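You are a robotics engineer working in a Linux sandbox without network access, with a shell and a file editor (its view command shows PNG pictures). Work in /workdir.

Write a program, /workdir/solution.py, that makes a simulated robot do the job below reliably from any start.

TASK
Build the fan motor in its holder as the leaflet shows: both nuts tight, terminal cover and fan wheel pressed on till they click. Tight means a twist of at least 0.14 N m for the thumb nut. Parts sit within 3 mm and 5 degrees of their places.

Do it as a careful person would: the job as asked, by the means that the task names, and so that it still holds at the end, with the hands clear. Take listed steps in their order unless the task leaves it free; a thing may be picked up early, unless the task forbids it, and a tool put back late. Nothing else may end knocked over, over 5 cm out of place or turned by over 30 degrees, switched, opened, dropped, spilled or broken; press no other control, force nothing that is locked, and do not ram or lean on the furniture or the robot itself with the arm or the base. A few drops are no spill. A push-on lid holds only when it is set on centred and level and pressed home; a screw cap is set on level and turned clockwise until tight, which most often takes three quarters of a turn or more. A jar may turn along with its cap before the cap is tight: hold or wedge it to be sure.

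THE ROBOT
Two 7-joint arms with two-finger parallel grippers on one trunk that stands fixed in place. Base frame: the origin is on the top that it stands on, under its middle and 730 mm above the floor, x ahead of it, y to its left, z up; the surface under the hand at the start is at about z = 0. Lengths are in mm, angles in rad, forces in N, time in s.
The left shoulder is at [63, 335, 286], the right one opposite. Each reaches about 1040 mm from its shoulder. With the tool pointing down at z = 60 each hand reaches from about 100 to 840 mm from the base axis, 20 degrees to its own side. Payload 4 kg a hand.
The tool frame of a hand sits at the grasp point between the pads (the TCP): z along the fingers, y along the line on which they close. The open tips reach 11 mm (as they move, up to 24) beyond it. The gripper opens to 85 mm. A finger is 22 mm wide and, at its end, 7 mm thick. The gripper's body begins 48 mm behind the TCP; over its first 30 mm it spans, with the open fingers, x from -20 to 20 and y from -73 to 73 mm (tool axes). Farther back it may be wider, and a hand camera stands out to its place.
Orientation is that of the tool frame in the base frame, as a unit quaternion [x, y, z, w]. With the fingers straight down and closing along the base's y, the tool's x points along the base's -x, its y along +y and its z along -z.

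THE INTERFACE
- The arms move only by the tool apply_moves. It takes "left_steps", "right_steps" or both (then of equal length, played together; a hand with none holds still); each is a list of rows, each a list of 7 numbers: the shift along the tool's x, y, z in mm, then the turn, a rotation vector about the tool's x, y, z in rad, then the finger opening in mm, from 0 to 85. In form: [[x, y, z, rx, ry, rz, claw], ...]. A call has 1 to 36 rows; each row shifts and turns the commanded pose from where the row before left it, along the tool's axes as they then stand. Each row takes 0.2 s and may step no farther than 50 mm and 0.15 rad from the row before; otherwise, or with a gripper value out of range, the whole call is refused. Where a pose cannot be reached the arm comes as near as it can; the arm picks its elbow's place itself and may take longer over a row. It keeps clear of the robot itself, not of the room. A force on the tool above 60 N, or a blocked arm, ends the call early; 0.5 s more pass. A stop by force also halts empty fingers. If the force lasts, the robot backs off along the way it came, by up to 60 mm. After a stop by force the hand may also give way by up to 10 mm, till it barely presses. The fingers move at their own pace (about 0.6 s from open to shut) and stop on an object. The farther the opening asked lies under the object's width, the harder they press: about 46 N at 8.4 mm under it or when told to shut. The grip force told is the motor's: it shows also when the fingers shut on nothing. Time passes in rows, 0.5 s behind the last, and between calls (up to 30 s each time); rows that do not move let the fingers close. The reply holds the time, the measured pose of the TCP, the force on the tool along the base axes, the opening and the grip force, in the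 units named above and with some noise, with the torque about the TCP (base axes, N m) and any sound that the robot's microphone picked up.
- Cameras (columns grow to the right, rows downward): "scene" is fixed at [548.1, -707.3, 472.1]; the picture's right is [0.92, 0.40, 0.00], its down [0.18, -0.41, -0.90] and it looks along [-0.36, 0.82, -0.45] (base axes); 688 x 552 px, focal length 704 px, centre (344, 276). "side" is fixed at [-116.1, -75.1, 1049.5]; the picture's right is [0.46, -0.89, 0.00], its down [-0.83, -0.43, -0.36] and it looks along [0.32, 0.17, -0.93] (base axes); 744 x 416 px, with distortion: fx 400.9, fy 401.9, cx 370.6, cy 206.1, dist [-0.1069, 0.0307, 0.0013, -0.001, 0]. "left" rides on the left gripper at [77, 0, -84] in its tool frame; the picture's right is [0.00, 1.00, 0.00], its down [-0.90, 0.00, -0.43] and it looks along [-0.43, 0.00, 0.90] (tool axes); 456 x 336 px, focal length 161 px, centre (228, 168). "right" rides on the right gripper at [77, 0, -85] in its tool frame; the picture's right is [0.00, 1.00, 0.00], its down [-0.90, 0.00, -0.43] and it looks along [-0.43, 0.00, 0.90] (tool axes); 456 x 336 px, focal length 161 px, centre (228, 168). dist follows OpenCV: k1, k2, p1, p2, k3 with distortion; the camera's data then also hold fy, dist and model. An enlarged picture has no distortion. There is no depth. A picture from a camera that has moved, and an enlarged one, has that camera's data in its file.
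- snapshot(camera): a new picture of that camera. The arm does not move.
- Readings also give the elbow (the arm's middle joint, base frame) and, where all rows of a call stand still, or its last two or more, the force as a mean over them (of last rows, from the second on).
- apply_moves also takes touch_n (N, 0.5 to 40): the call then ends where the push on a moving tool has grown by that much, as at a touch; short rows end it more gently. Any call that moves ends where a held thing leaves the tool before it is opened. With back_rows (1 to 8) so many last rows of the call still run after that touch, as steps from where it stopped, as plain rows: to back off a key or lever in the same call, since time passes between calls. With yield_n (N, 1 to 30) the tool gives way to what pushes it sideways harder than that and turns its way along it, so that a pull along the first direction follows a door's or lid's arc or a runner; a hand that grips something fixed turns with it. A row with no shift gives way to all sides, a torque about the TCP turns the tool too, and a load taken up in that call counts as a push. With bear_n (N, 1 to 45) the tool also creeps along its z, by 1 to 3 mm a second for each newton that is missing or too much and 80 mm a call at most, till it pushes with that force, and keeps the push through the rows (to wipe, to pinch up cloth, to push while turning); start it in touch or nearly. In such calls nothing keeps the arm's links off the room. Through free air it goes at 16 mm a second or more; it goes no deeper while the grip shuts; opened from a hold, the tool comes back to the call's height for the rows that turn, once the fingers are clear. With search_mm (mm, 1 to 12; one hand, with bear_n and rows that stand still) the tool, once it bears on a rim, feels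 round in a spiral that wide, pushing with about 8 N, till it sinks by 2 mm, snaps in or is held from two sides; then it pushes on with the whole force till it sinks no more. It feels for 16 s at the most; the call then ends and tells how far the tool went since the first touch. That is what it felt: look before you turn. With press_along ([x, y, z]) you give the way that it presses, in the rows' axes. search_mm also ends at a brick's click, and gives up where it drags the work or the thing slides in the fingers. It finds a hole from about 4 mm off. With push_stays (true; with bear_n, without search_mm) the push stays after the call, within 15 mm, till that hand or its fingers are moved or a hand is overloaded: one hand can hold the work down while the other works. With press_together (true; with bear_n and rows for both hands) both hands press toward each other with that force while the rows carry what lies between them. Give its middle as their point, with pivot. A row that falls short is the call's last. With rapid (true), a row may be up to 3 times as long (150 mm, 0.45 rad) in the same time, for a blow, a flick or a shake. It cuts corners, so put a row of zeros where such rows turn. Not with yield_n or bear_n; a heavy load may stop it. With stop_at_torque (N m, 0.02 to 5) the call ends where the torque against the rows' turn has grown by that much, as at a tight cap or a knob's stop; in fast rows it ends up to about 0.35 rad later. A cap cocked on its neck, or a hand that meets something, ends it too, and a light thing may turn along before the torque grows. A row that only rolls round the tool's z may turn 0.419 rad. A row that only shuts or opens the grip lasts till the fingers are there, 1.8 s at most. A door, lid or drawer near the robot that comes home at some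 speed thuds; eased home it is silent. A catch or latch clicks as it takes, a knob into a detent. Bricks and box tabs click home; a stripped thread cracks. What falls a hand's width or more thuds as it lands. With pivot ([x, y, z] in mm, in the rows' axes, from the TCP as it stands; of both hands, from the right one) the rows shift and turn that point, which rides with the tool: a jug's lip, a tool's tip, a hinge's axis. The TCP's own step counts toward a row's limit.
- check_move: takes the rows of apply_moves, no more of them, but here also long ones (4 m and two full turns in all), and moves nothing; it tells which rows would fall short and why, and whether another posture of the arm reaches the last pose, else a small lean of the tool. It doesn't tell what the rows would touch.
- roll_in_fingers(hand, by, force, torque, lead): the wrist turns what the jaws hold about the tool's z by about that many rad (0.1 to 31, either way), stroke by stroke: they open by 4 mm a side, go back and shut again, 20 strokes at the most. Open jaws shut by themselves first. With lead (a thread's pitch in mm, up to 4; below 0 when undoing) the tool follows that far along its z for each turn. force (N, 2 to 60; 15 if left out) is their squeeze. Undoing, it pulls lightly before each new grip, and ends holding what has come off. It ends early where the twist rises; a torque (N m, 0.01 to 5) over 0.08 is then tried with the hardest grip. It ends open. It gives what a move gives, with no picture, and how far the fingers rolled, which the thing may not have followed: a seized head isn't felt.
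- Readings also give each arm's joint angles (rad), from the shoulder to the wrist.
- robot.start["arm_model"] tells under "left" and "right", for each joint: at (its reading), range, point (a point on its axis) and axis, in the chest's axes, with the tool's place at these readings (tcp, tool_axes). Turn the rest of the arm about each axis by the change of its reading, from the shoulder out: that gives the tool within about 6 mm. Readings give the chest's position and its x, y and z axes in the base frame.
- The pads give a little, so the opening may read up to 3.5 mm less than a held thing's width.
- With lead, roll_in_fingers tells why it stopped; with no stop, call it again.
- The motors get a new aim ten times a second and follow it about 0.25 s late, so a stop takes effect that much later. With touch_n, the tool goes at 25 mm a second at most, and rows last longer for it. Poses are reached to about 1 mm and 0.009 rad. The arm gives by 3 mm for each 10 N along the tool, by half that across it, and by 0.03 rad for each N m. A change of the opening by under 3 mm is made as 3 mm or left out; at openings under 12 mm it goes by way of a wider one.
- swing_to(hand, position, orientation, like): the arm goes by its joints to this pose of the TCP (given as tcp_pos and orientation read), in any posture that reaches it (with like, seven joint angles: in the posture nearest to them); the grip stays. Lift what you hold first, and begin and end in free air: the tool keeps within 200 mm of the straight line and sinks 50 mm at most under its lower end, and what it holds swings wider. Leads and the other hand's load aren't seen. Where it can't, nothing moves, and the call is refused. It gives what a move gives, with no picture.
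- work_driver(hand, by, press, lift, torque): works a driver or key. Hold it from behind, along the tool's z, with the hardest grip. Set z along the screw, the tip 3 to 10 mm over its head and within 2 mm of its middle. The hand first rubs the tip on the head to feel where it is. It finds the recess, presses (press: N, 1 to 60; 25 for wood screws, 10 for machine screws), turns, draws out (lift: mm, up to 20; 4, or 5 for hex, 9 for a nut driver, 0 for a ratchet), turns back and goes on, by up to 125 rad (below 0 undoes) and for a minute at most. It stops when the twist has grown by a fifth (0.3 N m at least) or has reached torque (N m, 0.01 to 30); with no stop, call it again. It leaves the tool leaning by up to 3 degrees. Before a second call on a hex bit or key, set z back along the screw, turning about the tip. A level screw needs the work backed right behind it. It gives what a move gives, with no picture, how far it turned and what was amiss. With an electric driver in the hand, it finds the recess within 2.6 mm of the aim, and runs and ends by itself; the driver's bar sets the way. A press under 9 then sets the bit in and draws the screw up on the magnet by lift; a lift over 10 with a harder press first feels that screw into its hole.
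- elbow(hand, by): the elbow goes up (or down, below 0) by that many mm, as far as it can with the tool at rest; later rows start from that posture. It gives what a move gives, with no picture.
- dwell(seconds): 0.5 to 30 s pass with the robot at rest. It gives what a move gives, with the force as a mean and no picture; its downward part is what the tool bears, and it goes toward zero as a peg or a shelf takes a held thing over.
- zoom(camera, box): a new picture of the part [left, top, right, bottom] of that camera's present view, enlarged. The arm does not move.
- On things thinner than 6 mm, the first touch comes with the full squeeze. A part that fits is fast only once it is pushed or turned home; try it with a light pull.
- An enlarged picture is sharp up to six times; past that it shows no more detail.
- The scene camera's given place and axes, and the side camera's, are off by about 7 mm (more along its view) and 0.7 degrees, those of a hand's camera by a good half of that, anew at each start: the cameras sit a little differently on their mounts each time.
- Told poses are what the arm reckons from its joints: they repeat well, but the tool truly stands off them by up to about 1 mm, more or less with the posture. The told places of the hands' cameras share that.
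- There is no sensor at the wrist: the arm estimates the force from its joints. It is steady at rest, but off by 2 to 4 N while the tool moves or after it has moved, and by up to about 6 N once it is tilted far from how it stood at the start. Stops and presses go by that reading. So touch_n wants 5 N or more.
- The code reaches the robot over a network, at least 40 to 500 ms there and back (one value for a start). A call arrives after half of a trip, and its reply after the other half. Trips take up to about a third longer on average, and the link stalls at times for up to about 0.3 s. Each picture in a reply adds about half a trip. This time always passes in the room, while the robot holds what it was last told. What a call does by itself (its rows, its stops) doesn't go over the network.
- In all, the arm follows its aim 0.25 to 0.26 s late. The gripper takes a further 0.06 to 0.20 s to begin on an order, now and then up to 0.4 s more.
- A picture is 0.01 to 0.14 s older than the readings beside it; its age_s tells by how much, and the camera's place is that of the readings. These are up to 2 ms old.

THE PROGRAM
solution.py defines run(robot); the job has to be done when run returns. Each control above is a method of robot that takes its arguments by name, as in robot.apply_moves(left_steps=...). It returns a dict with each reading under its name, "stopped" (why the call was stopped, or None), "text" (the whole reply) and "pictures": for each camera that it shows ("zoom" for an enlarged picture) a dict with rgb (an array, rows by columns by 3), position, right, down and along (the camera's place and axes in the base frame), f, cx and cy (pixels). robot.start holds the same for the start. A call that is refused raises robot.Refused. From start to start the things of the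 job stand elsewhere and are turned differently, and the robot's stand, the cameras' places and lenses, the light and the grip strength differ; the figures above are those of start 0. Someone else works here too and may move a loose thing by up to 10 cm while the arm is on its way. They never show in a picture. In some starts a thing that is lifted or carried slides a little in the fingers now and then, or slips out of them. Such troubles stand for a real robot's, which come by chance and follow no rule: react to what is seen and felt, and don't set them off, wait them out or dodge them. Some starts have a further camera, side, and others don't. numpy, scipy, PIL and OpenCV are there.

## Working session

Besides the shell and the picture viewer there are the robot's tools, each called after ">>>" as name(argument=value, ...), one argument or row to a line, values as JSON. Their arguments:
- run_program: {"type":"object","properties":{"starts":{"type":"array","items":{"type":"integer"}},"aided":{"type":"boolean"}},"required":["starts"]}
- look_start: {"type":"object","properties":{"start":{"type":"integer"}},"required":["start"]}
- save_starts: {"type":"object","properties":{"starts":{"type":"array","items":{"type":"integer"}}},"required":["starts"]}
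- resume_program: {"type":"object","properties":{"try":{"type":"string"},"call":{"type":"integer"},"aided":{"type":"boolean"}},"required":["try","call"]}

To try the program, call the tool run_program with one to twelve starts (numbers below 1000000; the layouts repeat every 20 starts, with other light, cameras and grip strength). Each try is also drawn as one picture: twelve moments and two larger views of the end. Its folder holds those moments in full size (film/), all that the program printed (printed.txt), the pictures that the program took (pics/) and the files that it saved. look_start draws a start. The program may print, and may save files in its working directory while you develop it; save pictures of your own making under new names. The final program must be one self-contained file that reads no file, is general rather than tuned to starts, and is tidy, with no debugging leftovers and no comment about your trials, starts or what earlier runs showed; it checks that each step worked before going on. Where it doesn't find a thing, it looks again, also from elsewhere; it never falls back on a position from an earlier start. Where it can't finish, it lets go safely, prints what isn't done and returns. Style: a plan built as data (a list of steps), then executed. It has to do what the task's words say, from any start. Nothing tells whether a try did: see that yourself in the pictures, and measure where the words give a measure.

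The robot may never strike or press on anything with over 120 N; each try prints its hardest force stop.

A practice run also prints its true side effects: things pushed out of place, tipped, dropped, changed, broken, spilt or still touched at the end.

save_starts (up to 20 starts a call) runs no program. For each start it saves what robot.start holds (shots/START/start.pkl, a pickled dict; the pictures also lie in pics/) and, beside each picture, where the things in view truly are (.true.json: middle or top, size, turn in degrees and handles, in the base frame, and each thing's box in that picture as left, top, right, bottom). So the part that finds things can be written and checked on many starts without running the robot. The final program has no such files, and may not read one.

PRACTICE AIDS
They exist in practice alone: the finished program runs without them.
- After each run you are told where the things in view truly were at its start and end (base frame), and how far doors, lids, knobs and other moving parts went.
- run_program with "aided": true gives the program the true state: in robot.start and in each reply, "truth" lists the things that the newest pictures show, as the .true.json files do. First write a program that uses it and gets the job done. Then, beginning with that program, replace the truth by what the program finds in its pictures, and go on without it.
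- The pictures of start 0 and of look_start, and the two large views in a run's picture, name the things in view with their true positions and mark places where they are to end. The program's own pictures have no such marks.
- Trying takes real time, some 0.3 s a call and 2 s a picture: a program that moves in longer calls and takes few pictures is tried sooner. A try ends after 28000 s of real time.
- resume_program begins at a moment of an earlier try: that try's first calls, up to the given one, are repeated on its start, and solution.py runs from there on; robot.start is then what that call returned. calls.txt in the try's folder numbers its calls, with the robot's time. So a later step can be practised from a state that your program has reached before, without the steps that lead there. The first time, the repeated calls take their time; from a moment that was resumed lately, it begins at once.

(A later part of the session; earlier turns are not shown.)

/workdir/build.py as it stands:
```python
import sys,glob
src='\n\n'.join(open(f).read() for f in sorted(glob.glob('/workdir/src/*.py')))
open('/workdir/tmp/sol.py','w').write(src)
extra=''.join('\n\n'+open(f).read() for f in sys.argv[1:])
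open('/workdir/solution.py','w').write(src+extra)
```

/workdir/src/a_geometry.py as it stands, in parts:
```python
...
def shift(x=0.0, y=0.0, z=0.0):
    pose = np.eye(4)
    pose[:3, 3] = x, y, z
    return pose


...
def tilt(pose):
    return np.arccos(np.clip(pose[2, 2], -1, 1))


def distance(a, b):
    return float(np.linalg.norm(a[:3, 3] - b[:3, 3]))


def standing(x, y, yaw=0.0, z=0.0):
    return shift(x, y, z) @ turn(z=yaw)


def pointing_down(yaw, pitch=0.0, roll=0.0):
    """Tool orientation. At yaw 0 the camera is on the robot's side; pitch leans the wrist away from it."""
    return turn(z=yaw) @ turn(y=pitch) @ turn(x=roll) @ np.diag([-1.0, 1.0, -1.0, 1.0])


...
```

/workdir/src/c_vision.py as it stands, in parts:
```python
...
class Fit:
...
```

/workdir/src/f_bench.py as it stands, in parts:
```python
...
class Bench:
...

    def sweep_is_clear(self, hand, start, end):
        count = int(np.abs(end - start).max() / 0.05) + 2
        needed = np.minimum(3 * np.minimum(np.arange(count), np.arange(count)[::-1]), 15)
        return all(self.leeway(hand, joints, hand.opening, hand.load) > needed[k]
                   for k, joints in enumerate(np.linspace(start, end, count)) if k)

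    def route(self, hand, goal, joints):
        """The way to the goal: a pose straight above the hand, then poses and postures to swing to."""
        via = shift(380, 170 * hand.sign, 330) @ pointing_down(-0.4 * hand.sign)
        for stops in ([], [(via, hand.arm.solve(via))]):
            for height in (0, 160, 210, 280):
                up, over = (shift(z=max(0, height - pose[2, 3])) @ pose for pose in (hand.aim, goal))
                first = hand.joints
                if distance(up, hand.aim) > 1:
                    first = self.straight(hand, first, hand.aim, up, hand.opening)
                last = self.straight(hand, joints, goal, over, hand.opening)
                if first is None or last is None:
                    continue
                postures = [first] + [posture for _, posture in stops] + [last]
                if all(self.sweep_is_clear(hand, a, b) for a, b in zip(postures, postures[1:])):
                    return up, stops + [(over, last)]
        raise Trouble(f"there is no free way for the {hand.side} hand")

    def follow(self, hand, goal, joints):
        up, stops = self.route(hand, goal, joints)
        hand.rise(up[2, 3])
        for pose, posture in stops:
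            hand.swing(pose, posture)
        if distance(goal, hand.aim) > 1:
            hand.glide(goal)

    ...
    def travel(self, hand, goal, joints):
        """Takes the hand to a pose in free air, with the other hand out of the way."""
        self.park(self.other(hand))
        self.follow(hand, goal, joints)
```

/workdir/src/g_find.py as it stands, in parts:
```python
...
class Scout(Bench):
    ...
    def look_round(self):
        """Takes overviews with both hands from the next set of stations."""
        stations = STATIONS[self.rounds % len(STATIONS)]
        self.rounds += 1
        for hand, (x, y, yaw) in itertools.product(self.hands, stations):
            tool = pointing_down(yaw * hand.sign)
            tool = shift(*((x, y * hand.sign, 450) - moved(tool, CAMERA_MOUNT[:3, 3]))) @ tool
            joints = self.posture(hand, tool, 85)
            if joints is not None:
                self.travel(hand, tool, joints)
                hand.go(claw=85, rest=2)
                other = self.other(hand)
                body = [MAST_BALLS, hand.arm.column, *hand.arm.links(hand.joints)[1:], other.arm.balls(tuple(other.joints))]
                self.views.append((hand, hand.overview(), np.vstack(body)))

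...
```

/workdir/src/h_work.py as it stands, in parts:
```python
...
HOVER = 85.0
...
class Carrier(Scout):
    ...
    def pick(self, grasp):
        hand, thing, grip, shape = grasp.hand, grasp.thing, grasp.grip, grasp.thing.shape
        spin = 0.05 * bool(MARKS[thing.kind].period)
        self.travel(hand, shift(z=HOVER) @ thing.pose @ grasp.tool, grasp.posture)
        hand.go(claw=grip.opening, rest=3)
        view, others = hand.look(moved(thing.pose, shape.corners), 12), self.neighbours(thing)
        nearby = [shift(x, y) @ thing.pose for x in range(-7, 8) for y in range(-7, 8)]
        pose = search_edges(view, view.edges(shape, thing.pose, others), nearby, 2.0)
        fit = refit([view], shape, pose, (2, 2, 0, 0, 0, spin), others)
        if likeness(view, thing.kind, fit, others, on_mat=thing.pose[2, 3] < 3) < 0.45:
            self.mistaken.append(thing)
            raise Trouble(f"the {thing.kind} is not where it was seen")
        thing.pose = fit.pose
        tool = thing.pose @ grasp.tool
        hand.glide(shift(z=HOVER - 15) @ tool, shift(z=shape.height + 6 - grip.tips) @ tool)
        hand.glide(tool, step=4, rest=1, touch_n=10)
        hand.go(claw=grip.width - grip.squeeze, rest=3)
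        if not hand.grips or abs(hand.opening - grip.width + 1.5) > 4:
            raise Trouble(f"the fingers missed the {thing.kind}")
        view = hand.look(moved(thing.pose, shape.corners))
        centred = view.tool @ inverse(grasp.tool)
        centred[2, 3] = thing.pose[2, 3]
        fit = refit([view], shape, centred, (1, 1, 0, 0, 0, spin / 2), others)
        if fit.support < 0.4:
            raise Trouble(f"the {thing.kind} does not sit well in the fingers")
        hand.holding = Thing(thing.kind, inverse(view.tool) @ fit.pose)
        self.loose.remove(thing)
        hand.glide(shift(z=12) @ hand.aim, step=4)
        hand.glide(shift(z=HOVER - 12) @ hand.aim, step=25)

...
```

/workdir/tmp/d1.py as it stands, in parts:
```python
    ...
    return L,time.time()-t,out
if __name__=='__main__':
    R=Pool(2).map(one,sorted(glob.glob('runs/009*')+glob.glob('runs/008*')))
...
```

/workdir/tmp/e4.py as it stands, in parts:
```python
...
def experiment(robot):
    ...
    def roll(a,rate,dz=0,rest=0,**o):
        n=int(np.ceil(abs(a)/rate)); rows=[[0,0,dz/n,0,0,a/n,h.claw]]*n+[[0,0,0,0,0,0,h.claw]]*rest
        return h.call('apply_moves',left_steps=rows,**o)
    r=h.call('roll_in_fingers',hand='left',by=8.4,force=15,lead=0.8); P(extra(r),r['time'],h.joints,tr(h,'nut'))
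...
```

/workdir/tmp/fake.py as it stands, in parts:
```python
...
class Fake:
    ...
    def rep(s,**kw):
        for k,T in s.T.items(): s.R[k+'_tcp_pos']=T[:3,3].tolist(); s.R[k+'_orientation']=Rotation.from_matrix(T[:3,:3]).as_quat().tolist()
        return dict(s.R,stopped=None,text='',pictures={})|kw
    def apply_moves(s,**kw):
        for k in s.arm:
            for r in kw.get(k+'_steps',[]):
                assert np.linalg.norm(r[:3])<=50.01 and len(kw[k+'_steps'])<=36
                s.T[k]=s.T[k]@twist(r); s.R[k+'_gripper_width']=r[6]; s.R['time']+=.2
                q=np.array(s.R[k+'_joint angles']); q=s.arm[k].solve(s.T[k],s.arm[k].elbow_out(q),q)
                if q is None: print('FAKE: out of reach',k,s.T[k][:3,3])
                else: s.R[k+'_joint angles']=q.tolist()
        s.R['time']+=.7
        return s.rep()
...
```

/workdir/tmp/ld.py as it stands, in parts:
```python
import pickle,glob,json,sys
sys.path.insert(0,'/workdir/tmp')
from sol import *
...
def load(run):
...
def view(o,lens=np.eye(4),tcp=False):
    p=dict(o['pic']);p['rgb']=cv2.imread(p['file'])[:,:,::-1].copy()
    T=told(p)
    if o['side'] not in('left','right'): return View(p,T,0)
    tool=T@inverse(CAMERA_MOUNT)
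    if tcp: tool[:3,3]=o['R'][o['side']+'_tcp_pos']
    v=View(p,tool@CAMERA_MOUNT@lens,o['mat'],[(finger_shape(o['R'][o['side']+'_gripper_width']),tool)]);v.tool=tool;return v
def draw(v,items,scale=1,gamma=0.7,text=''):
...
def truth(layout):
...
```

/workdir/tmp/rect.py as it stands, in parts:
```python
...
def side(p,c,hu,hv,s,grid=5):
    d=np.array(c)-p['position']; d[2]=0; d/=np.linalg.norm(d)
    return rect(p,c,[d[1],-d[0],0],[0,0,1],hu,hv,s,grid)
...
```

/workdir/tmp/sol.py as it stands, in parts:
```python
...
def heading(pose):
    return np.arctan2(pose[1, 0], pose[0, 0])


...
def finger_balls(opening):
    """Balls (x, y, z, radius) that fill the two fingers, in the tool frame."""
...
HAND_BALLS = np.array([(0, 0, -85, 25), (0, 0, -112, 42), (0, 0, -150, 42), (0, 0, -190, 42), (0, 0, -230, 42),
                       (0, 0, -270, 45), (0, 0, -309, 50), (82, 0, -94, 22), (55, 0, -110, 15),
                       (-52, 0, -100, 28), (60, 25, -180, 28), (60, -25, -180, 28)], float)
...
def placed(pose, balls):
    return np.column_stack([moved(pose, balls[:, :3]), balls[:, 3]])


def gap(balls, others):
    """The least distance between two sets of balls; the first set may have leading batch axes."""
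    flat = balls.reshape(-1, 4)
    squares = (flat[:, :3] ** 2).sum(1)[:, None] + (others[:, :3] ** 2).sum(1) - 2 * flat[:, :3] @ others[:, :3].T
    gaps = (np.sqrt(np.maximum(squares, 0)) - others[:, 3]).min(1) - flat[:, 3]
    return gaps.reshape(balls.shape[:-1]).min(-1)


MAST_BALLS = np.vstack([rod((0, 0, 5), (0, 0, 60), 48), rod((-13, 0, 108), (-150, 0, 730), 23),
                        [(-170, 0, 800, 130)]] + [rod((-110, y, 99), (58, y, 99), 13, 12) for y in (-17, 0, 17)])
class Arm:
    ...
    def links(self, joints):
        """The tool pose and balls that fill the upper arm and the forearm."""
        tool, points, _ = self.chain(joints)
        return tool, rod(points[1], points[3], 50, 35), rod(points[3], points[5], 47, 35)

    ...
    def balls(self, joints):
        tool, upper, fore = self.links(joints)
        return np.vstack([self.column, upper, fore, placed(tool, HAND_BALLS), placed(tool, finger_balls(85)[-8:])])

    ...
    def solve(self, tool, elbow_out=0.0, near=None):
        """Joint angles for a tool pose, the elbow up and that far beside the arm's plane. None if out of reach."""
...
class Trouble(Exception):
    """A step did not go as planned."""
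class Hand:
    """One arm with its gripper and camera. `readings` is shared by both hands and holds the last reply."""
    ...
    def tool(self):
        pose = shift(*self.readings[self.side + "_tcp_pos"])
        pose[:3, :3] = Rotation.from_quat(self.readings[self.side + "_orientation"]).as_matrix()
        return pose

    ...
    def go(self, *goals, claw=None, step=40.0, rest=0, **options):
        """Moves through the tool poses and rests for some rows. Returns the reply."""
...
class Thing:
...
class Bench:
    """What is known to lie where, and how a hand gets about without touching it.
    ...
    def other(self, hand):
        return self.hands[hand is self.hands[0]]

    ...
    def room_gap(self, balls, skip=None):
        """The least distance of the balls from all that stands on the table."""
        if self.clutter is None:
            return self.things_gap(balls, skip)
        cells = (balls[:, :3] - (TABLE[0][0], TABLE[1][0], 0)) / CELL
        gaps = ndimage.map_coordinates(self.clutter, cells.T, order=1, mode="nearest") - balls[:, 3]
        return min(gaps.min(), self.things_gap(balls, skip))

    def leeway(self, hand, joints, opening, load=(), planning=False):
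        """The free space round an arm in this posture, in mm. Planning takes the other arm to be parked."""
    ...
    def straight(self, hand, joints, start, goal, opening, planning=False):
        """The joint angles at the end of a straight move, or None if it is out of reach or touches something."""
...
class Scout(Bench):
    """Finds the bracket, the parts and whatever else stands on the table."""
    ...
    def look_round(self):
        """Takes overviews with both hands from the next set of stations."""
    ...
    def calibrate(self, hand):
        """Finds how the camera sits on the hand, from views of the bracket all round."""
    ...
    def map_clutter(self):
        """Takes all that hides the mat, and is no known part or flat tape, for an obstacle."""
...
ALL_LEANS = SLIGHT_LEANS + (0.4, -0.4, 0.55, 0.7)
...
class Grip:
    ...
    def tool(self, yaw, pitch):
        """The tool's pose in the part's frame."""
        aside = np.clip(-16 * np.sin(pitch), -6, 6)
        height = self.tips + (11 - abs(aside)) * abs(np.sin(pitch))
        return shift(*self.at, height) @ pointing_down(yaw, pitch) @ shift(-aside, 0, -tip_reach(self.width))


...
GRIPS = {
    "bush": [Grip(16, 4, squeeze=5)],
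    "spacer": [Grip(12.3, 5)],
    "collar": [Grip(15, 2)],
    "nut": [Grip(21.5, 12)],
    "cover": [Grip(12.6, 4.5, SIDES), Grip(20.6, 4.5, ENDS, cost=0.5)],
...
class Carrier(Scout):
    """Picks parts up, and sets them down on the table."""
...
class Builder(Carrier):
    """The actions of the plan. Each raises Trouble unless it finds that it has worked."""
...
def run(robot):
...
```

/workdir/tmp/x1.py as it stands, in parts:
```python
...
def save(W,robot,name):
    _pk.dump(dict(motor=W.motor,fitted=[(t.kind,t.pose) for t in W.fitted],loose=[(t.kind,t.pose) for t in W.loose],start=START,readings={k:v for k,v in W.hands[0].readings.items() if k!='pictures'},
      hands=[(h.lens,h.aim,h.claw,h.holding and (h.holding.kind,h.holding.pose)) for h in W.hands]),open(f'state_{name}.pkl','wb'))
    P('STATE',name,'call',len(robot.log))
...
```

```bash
        """Looks for a part that is missing from the table over its seat. One that hangs above it counts as loose."""
        hand, _ = self.stand_over(step.seat, 190)
        place = shift(*step.seat)
        height = self.height_on_motor(hand, step.kind, place, step.entry - step.seat[2])
        if height is not None and height < 2.5:
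            self.fitted.append(Thing(step.kind, place))
            return True
        if height is not None:
            self.loose.append(Thing(step.kind, self.motor @ shift(z=height) @ place))
        return False

    # -- fastening

    def strokes(self, hand, count, squeeze, sink):
        """Turns the nut between the fingers, in strokes short enough to keep them off the shaft."""
        opened, shut = 28.0, GRIPS["nut"][0].width - squeeze
        rows = [[0, 0, 0, 0, 0, -0.34, opened]] * 5 + [[0, 0, sink, 0, 0, 0, shut]] + [[0, 0, 0, 0, 0, 0.34, shut]] * 5
        rows += [[0, 0, 0, 0, 0, 0, shut], [0, 0, 0, 0, 0, 0, opened]]
        for _ in range(count):
            stopped = hand.call("apply_moves", **{hand.side + "_steps": rows})["stopped"]
            hand.aim = hand.tool if stopped else hand.aim @ shift(z=sink)
            if stopped:
                raise Trouble(stopped)

    def screw_tight(self, step):
        nut, grip = self.fitted[-1], GRIPS["nut"][0]
        hand, yaw = self.stand_over(step.seat, self.top + 45)
        height = self.height_on_motor(hand, "nut", shift(*step.seat), 8)
        if height is None:
            raise Trouble("the nut does not show on its stud")
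        tool = self.motor @ shift(*step.seat) @ shift(z=max(height, 0)) @ grip.tool(yaw, 0)
        hand.glide(shift(z=15) @ tool, claw=28, step=15)
        hand.glide(tool, step=3, touch_n=12)
        hand.glide(tool @ turn(z=0.85))
        count = int(max(height, 0) / NUT_PITCH * 2 * np.pi / 1.7) + 3
        self.strokes(hand, count, 3, max(height, 0) / count)
        self.strokes(hand, 2, 6, 0)
        hand.glide(hand.aim @ turn(z=-1.25), rest=1)
        reply = hand.call("roll_in_fingers", hand=hand.side, by=0.8, force=15, torque=NUT_TORQUE)
        hand.aim, hand.claw = hand.tool, hand.opening
        hand.rise(self.top + 45)
        hand.go(rest=2)
        height = self.height_on_motor(hand, "nut", shift(*step.seat), 8)
        if "rose to the torque" not in reply["text"] or height is None or height > 2:
            raise Trouble("the nut is not tight yet")
        nut.pose = shift(*step.seat)

    def press_home(self, step):
        """Presses the part with the shut finger tips, harder and harder, till it clicks."""
        part = self.fitted[-1]

        def clicked():
            return any("snap" in hand.sounds for hand in self.hands)

        if not clicked():
            hand, yaw = self.stand_over(step.seat, self.top + 45)
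            tool = self.motor @ shift(*step.seat) @ shift(z=part.shape.height + tip_reach(0)) @ pointing_down(yaw)
            hand.go(claw=0, rest=3)
            if hand.opening > 3:
                raise Trouble("the fingers do not shut")
            hand.glide(shift(z=12) @ tool, step=8)
            hand.go(shift(z=-4) @ tool, step=1, touch_n=8)
            for force in (22, 30, 38, 45):
                if not clicked():
                    hand.go(rest=6, bear_n=force)
            hand.rise(self.top + 45)
        if not clicked():
            raise Trouble(f"the {step.kind} has not clicked")
        part.pose[2, 3] = step.seat[2]

    def check_motor(self, step):
        """Checks that the finished motor stands in its holder."""
        self.stand_over((-45, 0), self.top + 60)

    def withdraw(self):
        self.let_go()
        for hand in self.hands:
            self.park(hand)


# ---------------------------------------------------------------- the plan

PLAN = [
    Step("find_bracket"),
    Step("find_parts"),
    Step("slide_on", "bush", (-STUD, 0, PLATE)),
    Step("slide_on", "bush", (STUD, 0, PLATE)),
    Step("slide_on", "bridge", (0, 0, 26)),
    Step("slide_on", "stator", (0, 0, 40)),
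    Step("slide_on", "rotor", (0, 0, 24), entry=40),
    Step("slide_on", "spacer", (-STUD, 0, 54)),
    Step("slide_on", "spacer", (STUD, 0, 54)),
    Step("slide_on", "collar", (0, 0, 64), entry=100),
    Step("slide_on", "strap", (0, 0, 73), entry=100),
    Step("slide_on", "nut", (-STUD, 0, 86)),
    Step("screw_tight", "nut", (-STUD, 0, 81)),
    Step("slide_on", "nut", (STUD, 0, 86)),
    Step("screw_tight", "nut", (STUD, 0, 81)),
    Step("slide_on", "cover", (0, TERMINAL, 64), entry=70),
    Step("press_home", "cover", (0, TERMINAL, 63)),
    Step("slide_on", "fan", (0, 0, 88.5), entry=100),
    Step("press_home", "fan", (0, 0, 87)),
    Step("check_motor"),
]


def run(robot):
    builder = Builder(robot, [step.kind for step in PLAN if step.action == "slide_on"])
    for index, step in enumerate(PLAN):
        try:
            builder.carry_out(step)
        except Trouble as trouble:
            print(f"{trouble}. Not done:", ", ".join(map(str, PLAN[index:])))
            break
    try:
        builder.withdraw()
    except Trouble as trouble:
        print(f"The hands are not parked: {trouble}")
E
python build.py && python -c "
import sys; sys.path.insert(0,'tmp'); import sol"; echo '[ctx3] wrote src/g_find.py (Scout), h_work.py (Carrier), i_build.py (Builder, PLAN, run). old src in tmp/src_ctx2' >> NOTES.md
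```

```text
(no output)
```

```bash
cd /workdir && cat > tmp/dry.py <<'E'
import sys,os,time,json,glob,io,contextlib; sys.path.insert(0,'/workdir/tmp')
import ld, sol
from fake import *
from multiprocessing import Pool
BR={5:(239,60),6:(339,10),10:(339,10),11:(339,-40)}
class F2(Fake):
    def apply_moves(s,**kw):
        if 'touch_n' in kw and kw.get('left_steps',kw.get('right_steps'))[0][2]<1.6 : pass
        return super().apply_moves(**kw)|dict(heard='snap' if 'bear_n' in kw else None)
    def roll_in_fingers(s,**kw): s.R['time']+=13; return s.rep(text='rose to the torque')
def fe(sights,sigmas,reaches): return Fit(np.zeros(len(sigmas)),1.,100,np.zeros(len(sigmas)))
def one(L):
    T=ld.truth(L); b=[P for k,P in T if k=='bracket']
    if not b and L not in BR: return f'{L} no bracket'
    motor=b[0] if b else standing(*BR[L],-np.pi/2)
    runs=glob.glob(f'/workdir/runs/00[89]_start{L}')
    start=pickle.load(open(f'/workdir/shots/{L}/start.pkl','rb'))
    sol.fit_edges=fe; sol.likeness=lambda *a,**k:1.; sol.search_edges=lambda v,e,poses,b: min(poses,key=lambda p:distance(p,np.mean(poses,0))) if len(poses)==225 or len(poses)==441 else poses[2]
    sol.Hand.grips=property(lambda h: h.holding is not None or getattr(h,'_g',0)>0)
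    out=[]
    def fb(s,step):
        s.look_round(); s.motor=motor
        for h in reversed(s.hands): s.calibrate(h)
    def fp(s,step=None):
        if s.fitted or s.loose: return
        s.loose=[Thing(k,P@shift(x=-3.6*(k=='fan'))) for k,P in T if k!='bracket']
        if s.missing: out.append(f'missing {dict(s.missing)}')
        if runs:
            d,o=ld.load(runs[0]); s.views=[]
            for x in o:
                if x['tag']=='survey':
                    h=s.hands[x['side']=='right']; q=np.array(x['R'][h.side+'_joint angles']); ot=s.other(h)
                    s.views.append((h,ld.view(x),np.vstack([MAST_BALLS,h.arm.column,*h.arm.links(q)[1:],ot.arm.balls(tuple(x['R'][ot.side+'_joint angles']))])))
            s.map_clutter(); np.save(f'/workdir/tmp/dry/cl{L}.npy',(s.clutter<-3).sum(2))
    pk=sol.Carrier.__dict__.get('_pk') or sol.Carrier.pick; sol.Carrier._pk=pk
    def pick(s,g):
        out.append(f"{g.thing.kind[:3]}{g.hand.side[0].upper()}"+(f"{180-np.degrees(tilt(g.tool)):.0f}" if tilt(g.tool)<3.1 else '')+('*' if g.goal[2,3]<5 else '')+('E' if g.grip.cost else ''))
        h=g.hand; go=h.go
        def go2(*a,**k):
            r=go(*a,**k)
            if k.get('claw')==g.grip.width-g.grip.squeeze: h._g=1; h.readings[h.side+'_gripper_width']=g.grip.width
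            return r
        h.go=go2
        try: pk(s,g)
        finally: del h.go; h._g=0
    sol.Scout.find_bracket=fb; sol.Scout.find_parts=fp; sol.Carrier.pick=pick
    sol.Builder.height_on_motor=lambda s,h,k,p,hi: 0.
    r=F2(start); t=time.time(); buf=io.StringIO()
    with contextlib.redirect_stdout(buf): sol.run(r)
    msg=list(dict.fromkeys(buf.getvalue().strip().split('\n')))
    return f"{L} t={r.R['time']:.0f} cpu={time.time()-t:.0f} "+' '.join(out)+' '+' / '.join(m[:90] for m in msg[:4])
if __name__=='__main__':
    for x in Pool(2).imap(one,[int(a) for a in sys.argv[1:]] or range(20)): print(x,flush=True)
E
export OMP_NUM_THREADS=1 OPENBLAS_NUM_THREADS=1; timeout 550 python tmp/dry.py 0 1 2 3 2>&1 | tail -20
```

```text
    if all(self.sweep_is_clear(hand, a, b) for a, b in zip(postures, postures[1:])):
       ~~~^^^^^^^^^^^^^^^^^^^^^^^^^^^^^^^^^^^^^^^^^^^^^^^^^^^^^^^^^^^^^^^^^^^^^^^^^
  File "/workdir/tmp/sol.py", line 833, in <genexpr>
    if all(self.sweep_is_clear(hand, a, b) for a, b in zip(postures, postures[1:])):
           ~~~~~~~~~~~~~~~~~~~^^^^^^^^^^^^
  File "/workdir/tmp/sol.py", line 815, in sweep_is_clear
    count = int(np.abs(end - start).max() / 0.05) + 2
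                       ~~~~^~~~~~~
TypeError: unsupported operand type(s) for -: 'NoneType' and 'float'
"""

The above exception was the direct cause of the following exception:

Traceback (most recent call last):
  File "/workdir/tmp/dry.py", line 53, in <module>
    for x in Pool(2).imap(one,[int(a) for a in sys.argv[1:]] or range(20)): print(x,flush=True)
             ~~~~~~~~~~~~^^^^^^^^^^^^^^^^^^^^^^^^^^^^^^^^^^^^^^^^^^^^^^^^^
TypeError: unsupported operand type(s) for -: 'NoneType' and 'float'
```

```bash
cd /workdir && sed -i 's/@ pointing_down(-0.4 \* hand.sign)/@ pointing_down(np.pi - 0.4 * hand.sign)/' src/f_bench.py && python build.py && export OMP_NUM_THREADS=1 OPENBLAS_NUM_THREADS=1; timeout 550 python tmp/dry.py 0 1 2 3 2>&1 | tail -12
```

```text
0 t=796 cpu=12 busR busR briL32* briR staL rotL spaL spaL23* spaL colL strL nutL nutL covL fanR FAKE: out of reach left [146.96 424.49 160.  ]
1 t=374 cpu=10 busL busR briL staL23* staR rotR40 rotR40 rotR40 rotR40 rotR40 slide on rotor: there is no free way for the right hand / slide on rotor failed 5 times. Not done: slide on rotor, slide on spacer, slide on spacer,
2 t=679 cpu=8 busR busR briL11 staL rotL spaL spaL colL strL nutL nutR covR fanR 
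3 t=770 cpu=8 busL busL briR staR11 staR rotR spaR spaL colR strL nutR nutL covR fanR slide on stator: there is no free way for the right hand
```

```bash
cd /workdir && cat > tmp/dry2.py <<'E'
import sys; sys.path.insert(0,'/workdir/tmp')
import dry,sol,numpy as np
from sol import *
R=sol.Bench.route; n=[0]
def route(s,h,goal,q):
    try: return R(s,h,goal,q)
    except Trouble:
        n[0]+=1
        if n[0]==1:
            P=lambda *a: print(*a,file=sys.stderr)
            P('from',h.aim[:3,3],h.joints,'to',goal[:3,3],q,h.holding and h.holding.kind)
            for height in (0,160,210,280):
                up,over=(shift(z=max(0,height-p[2,3]))@p for p in (h.aim,goal))
                a=s.straight(h,h.joints,h.aim,up,h.opening); b=s.straight(h,q,goal,over,h.opening)
                P(height,a is None,b is None, None if a is None or b is None else np.array([s.leeway(h,j,h.opening,h.load) for j in np.linspace(a,b,16)]).round())
        raise
sol.Bench.route=route
print(dry.one(int(sys.argv[1])))
E
export OMP_NUM_THREADS=1 OPENBLAS_NUM_THREADS=1; python tmp/dry2.py 3; python tmp/dry2.py 1
python - <<'E'
import numpy as np,cv2,glob
ims=[cv2.applyColorMap(np.clip(np.load(f'/workdir/tmp/dry/cl{L}.npy')*8,0,255).astype(np.uint8)[::-1,::-1],cv2.COLORMAP_JET) for L in (0,1,2,3)]
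cv2.imwrite('/workdir/tmp/m.png',cv2.resize(np.vstack([np.hstack(ims[:2]),np.hstack(ims[2:])]),None,fx=2,fy=2,interpolation=0))
E
```

```text
3 t=770 cpu=9 busL busL briR staR11 staR rotR spaR spaL colR strL nutR nutL covR fanR slide on stator: there is no free way for the right hand
1 t=374 cpu=10 busL busR briL staL23* staR rotR40 rotR40 rotR40 rotR40 rotR40 slide on rotor: there is no free way for the right hand / slide on rotor failed 5 times. Not done: slide on rotor, slide on spacer, slide on spacer,from [199.74 364.15 104.54] [ 1.3   1.14  0.06  0.6  -0.26  1.36  1.41] to [348.    10.   123.24] [ 1.01  0.48  0.04  1.92  0.24  0.64 -1.16] stator
0 False False [14. 31. 40. 40. 40. 40. 40. 40. 40. 40. 40. 33. 15. 17. 19. 13.]
160 True False None
210 True False None
280 True False None
from [298.  160.  136.7] [ 1.14  0.71  0.04  1.4  -0.03  1.04  2.05] to [158.69 327.53 143.45] [ 1.2   0.76  0.04  1.53 -1.05  0.67  1.74] None
0 False True None
160 False True None
210 False True None
280 False True None
```

View /workdir/tmp/m.png

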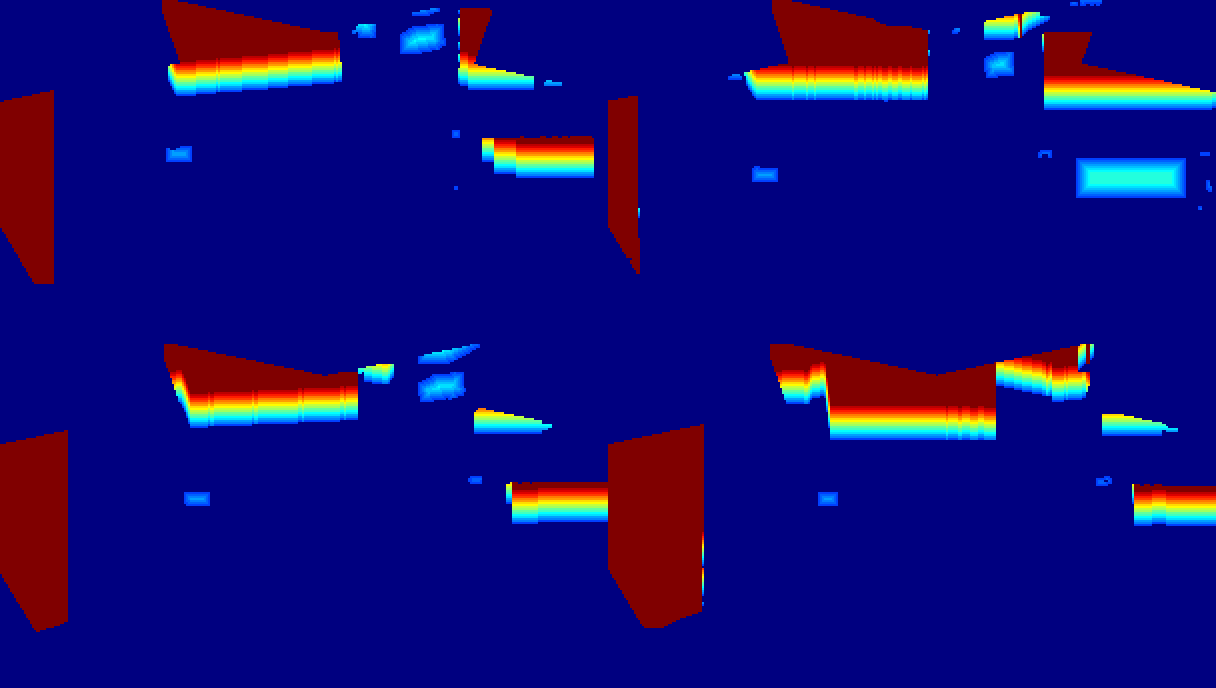

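```bash
cd /workdir && python - <<'E'
p='src/f_bench.py'; s=open(p).read()
i=s.index('    def sweep_is_clear'); j=s.index('    def follow')
s=s[:i]+'''    def sweep_is_clear(self, hand, start, end, margin):
        count = int(np.abs(end - start).max() / 0.04) + 2
        needed = np.minimum(2.5 * np.minimum(np.arange(count), np.arange(count)[::-1]), margin)
        return all(self.leeway(hand, joints, hand.opening, hand.load) > needed[k]
                   for k, joints in enumerate(np.linspace(start, end, count)) if k)

    def raised(self, hand, pose, joints):
        """The pose and poses straight above it, with their postures, as far up as the way is free."""
        ladder = [(pose, joints)]
        for _ in range(5):
            joints = self.straight(hand, joints, pose, shift(z=35) @ pose, hand.opening)
            if joints is None or pose[2, 3] > 270:
                break
            pose = shift(z=35) @ pose
            ladder.append((pose, joints))
        return ladder

    def route(self, hand, goal, joints):
        """The way to the goal: a pose straight above the hand, then poses and postures to swing to."""
        ends = sorted(itertools.product(self.raised(hand, hand.aim, hand.joints), self.raised(hand, goal, joints)),
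                      key=lambda pair: pair[0][0][2, 3] + pair[1][0][2, 3])
        via = shift(380, 170 * hand.sign, 300) @ pointing_down(np.pi - 0.4 * hand.sign)
        for margin, stops, (first, last) in itertools.product((15, 6), ([], [(via, hand.arm.solve(via))]), ends):
            postures = [posture for _, posture in (first, *stops, last)]
            if all(self.sweep_is_clear(hand, a, b, margin) for a, b in zip(postures, postures[1:])):
                return first[0], [*stops, last]
        raise Trouble(f"there is no free way for the {hand.side} hand")

'''+s[j:]
open(p,'w').write(s)
p='src/h_work.py'; s=open(p).read()
s=s.replace('''        self.travel(hand, shift(z=HOVER) @ thing.pose @ grasp.tool, grasp.posture)
        hand.go(claw=grip.opening, rest=3)
''','''        hand.go(claw=grip.opening, rest=1)
        self.travel(hand, shift(z=HOVER) @ thing.pose @ grasp.tool, grasp.posture)
        hand.go(rest=2)
''')
open(p,'w').write(s)
p='src/i_build.py'; s=open(p).read()
s=s.replace('''        self.travel(hand, tool, joints)
        hand.go(claw=30, rest=3)
''','''        hand.go(claw=30, rest=1)
        self.travel(hand, tool, joints)
        hand.go(rest=2)
''')
open(p,'w').write(s)
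p='src/g_find.py'; s=open(p).read()
s=s.replace('''                self.travel(hand, tool, joints)
                hand.go(claw=85, rest=2)
''','''                self.travel(hand, tool, joints)
                hand.go(claw=85, rest=3)
''')
open(p,'w').write(s)
E
python build.py; python - <<'E'
import json,glob
for L in (15,16,19,5,11,10):
    for f in sorted(glob.glob(f'/workdir/shots/{L}/pics/*.true.json')):
        print(L,[(t['name'],t['centre']) for t in json.load(open(f))['things'] if 'leaflet' in t['name'] or 'bracket' in t['name']][:1],end=' ')
    print()
E
export OMP_NUM_THREADS=1 OPENBLAS_NUM_THREADS=1; timeout 570 python tmp/dry.py 2>&1 | tail -22 | cut -c1-260
```

```text
15 [('leaflet', [589.0, 100.0, 133.0])] 15 [('leaflet', [589.0, 100.0, 133.0])] 15 [('leaflet', [589.0, 100.0, 133.0])] 15 [('leaflet', [589.0, 100.0, 133.0])] 
16 [('leaflet', [622.0, 62.0, 133.0])] 16 [('leaflet', [622.0, 62.0, 133.0])] 16 [('leaflet', [622.0, 62.0, 133.0])] 16 [('leaflet', [622.0, 62.0, 133.0])] 
19 [('leaflet', [657.0, 111.0, 133.0])] 19 [('leaflet', [657.0, 111.0, 133.0])] 19 [('leaflet', [657.0, 111.0, 133.0])] 19 [('leaflet', [657.0, 111.0, 133.0])] 
5 [('leaflet', [528.0, -580.0, 133.0])] 5 [('leaflet', [528.0, -580.0, 133.0])] 5 [('leaflet', [528.0, -580.0, 133.0])] 5 [('leaflet', [528.0, -580.0, 133.0])] 
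11 [] 11 [] 11 [] 11 [] 
10 [('leaflet', [649.0, 0.0, 133.0])] 10 [('leaflet', [649.0, 0.0, 133.0])] 10 [('leaflet', [649.0, 0.0, 133.0])] 10 [('leaflet', [649.0, 0.0, 133.0])] 
0 t=803 cpu=14 busR busR briL32* briR staL rotL spaL spaL23* spaL colL strL nutL nutL covL fanR 
1 t=863 cpu=16 busL busR briL staL23* staR rotR40 spaR spaL colL strL11 nutL nutR23* nutL covR23* covR fanL 
2 t=687 cpu=10 busR busR briL11 staL rotL spaL spaL colL strL nutL nutR covR fanR 
3 t=751 cpu=10 busL busL briR staR11 rotR spaR spaL colR strL nutR nutL covR fanR 
4 t=418 cpu=10 busL busL11 briR23* briR staL rotL spaL spaR spaR spaR spaR spaR slide on spacer: there is no free way for the right hand / slide on spacer failed 5 times. Not done: slide on spacer, slide on collar, slide on strap
5 t=793 cpu=11 busL busL briR23*E briR staL rotR spaR spaL colL11 strL nutR nutL covL fanR 
6 t=727 cpu=11 busL busL briL staL11 rotR40 spaL spaL colL strR nutR nutL covL fanR 
7 t=756 cpu=11 busR busR briL staR23* staR rotL spaL spaL colL strR nutR nutR covR fanL 
8 t=795 cpu=12 busL busL11 briL32* briR staR rotL spaL spaR colL strR nutL nutR covR fanR 
9 t=503 cpu=10 busL busR briR staL rotR spaL spaL colR slide on strap: the strap is out of reach / slide on strap failed 5 times. Not done: slide on strap, slide on nut, screw tight nut, sl
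10 t=707 cpu=11 busL busL briL staL rotR spaR spaL colR strL nutL nutR covR fanR 
11 t=741 cpu=13 busL busL briR staL rotL spaR spaL23* spaR colR strL nutL nutL covR fanR 
12 t=787 cpu=12 busR busR briR staL23* staR rotL spaR spaL colL strL nutL nutR covL fanL 
13 t=694 cpu=10 busL busL briL staR rotR spaR spaR colR strR nutR nutL covL fanR 
14 t=755 cpu=10 busL busL briR staL rotR spaL spaL colL11 strR nutR nutL covR11 fanR 
15 no bracket
16 no bracket
17 t=724 cpu=9 busL busR briR staL rotL spaL spaL colR strR nutL nutL covR fanR 
18 t=755 cpu=10 busL busL briL11 staR rotR spaL spaR colR strL nutL nutR covL fanL 
19 no bracket
```

```bash
cd /workdir && export OMP_NUM_THREADS=1 OPENBLAS_NUM_THREADS=1; python - <<'E'
import sys; sys.path.insert(0,'/workdir/tmp')
from ld import *
for L in (4,9): print(L,[(k,tuple(P[:2,3].round().astype(int).tolist()),round(np.degrees(heading(P)))) for k,P in truth(L) if P[0,3]<200])
E
cat > tmp/dry2.py <<'E'
import sys; sys.path.insert(0,'/workdir/tmp')
import dry,sol,numpy as np
from sol import *
R=sol.Bench.route; n=[0]
def route(s,h,goal,q):
    try: return R(s,h,goal,q)
    except Trouble:
        n[0]+=1
        if n[0]==1:
            P=lambda *a: print(*a,file=sys.stderr)
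            P('from',h.aim[:3,3],h.joints,'to',goal[:3,3],q,h.holding and h.holding.kind)
            A=s.raised(h,h.aim,h.joints); B=s.raised(h,goal,q); P(len(A),len(B))
            for a,b in ((A[0],B[0]),(A[-1],B[-1])):
                P(np.array([s.leeway(h,j,h.opening,h.load) for j in np.linspace(a[1],b[1],30)]).round())
        raise
sol.Bench.route=route
print(dry.one(int(sys.argv[1])))
E
python tmp/dry2.py 4 | cut -c1-100
```

```text
4 [('spacer', (179, -182), -147), ('bridge', (172, 302), -81), ('nut', (147, -67), -154)]
9 [('bush', (180, 133), -149), ('bridge', (170, 0), 32), ('strap', (46, -241), -162)]
4 t=418 cpu=10 busL busL11 briR23* briR staL rotL spaL spaR spaR spaR spaR spaR slide on spacer: thefrom [ 400. -370.  470.] [ 0.03  0.08  0.18  1.25 -0.02  1.81 -2.3 ] to [249.  325.  114.3] [ 1.3   1.08  0.06  0.67 -0.05  1.39 -0.74] None
1 2
[ 40.  40.  40.  40.  40.  40.  40.  40.  40.  40.  40.  40.  40.  40.  40.  40.  40.  40.  40.  40.  40.  40.  40.  31.   3. -16. -19.  -2.  25.  40.]
[ 40.  40.  40.  40.  40.  40.  40.  40.  40.  40.  40.  40.  40.  40.  40.  40.  40.  40.  40.  40.  40.  40.  40.  35.   8. -18. -31. -20.   6.  38.]
```

```bash
cd /workdir && export OMP_NUM_THREADS=1 OPENBLAS_NUM_THREADS=1; python - <<'E'
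import sys; sys.path.insert(0,'/workdir/tmp')
from ld import *
from fake import Fake
r=Fake(pickle.load(open('shots/9/start.pkl','rb'))); B=Builder(r,[])
P=[P for k,P in truth(9) if k=='strap'][0]; B.loose=[Thing('strap',P)]
for h in B.hands:
  for g in GRIPS['strap']:
    for yaw in g.yaws:
      for p in ALL_LEANS:
        T=P@g.tool(yaw,p); q=h.arm.solve(T)
        if q is None: continue
        o=B.other(h); tool,up,fo=h.arm.links(q); b=placed(tool,np.vstack([HAND_BALLS+(0,0,0,5),finger_balls(g.opening)]))
        v=np.array([(b[:,2]-b[:,3]).min(),B.room_gap(b),gap(b,MAST_BALLS)-12,gap(np.vstack([up,fo]),MAST_BALLS)-12,gap(b,o.arm.balls(tuple(o.park_joints)))-12,gap(np.vstack([up,fo]),o.arm.balls(tuple(o.park_joints)))-12,gap(b,h.arm.column)-12])
        if v.min()>-40: print(h.side,g.width,round(yaw,1),p,v.round(),q[6].round(1))
E
```

```text
left 22 0.0 0.0 [  3.   5. 119.  70. -39. -12. 435.] -1.9
left 22 0.0 -0.2 [  3.   5. 117. 104. -33.  14. 427.] -1.6
left 22 0.0 0.4 [  4.   5. 125.  -3. -39.  35. 454.] -2.3
left 22 0.0 -0.4 [  4.   5. 116. 132. -23.  59. 422.] -1.2
left 22 0.0 0.55 [  4.   5. 128. -32. -33.  70. 459.] -2.3
left 22 3.1 0.0 [  3.   5. 119.  70. -39. -12. 443.] 1.3
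left 22 3.1 0.2 [  3.   5. 117. 104. -33.  13. 438.] 1.6
left 22 3.1 0.4 [  4.   5. 116. 132. -23.  58. 426.] 1.9
left 22 3.1 -0.4 [  4.   5. 125.  -4. -39.  35. 454.] 0.9
left 22 3.1 0.55 [  4.   5. 116. 150. -17.  96. 421.] 2.1
left 22 3.1 0.7 [  4.   5. 116. 164. -13. 133. 422.] 2.3
left 76 1.6 -0.2 [  6.   5.  65.  56. -35.  46. 379.] 2.7
left 76 1.6 -0.4 [  6.   5.  49.  32. -13. 102. 343.] 2.0
left 76 -1.6 0.4 [  6.   5.  52.  32. -37. 102. 343.] -1.1
left 76 -1.6 0.55 [  6.   5.   7.   5. -17. 145. 303.] -2.5
```

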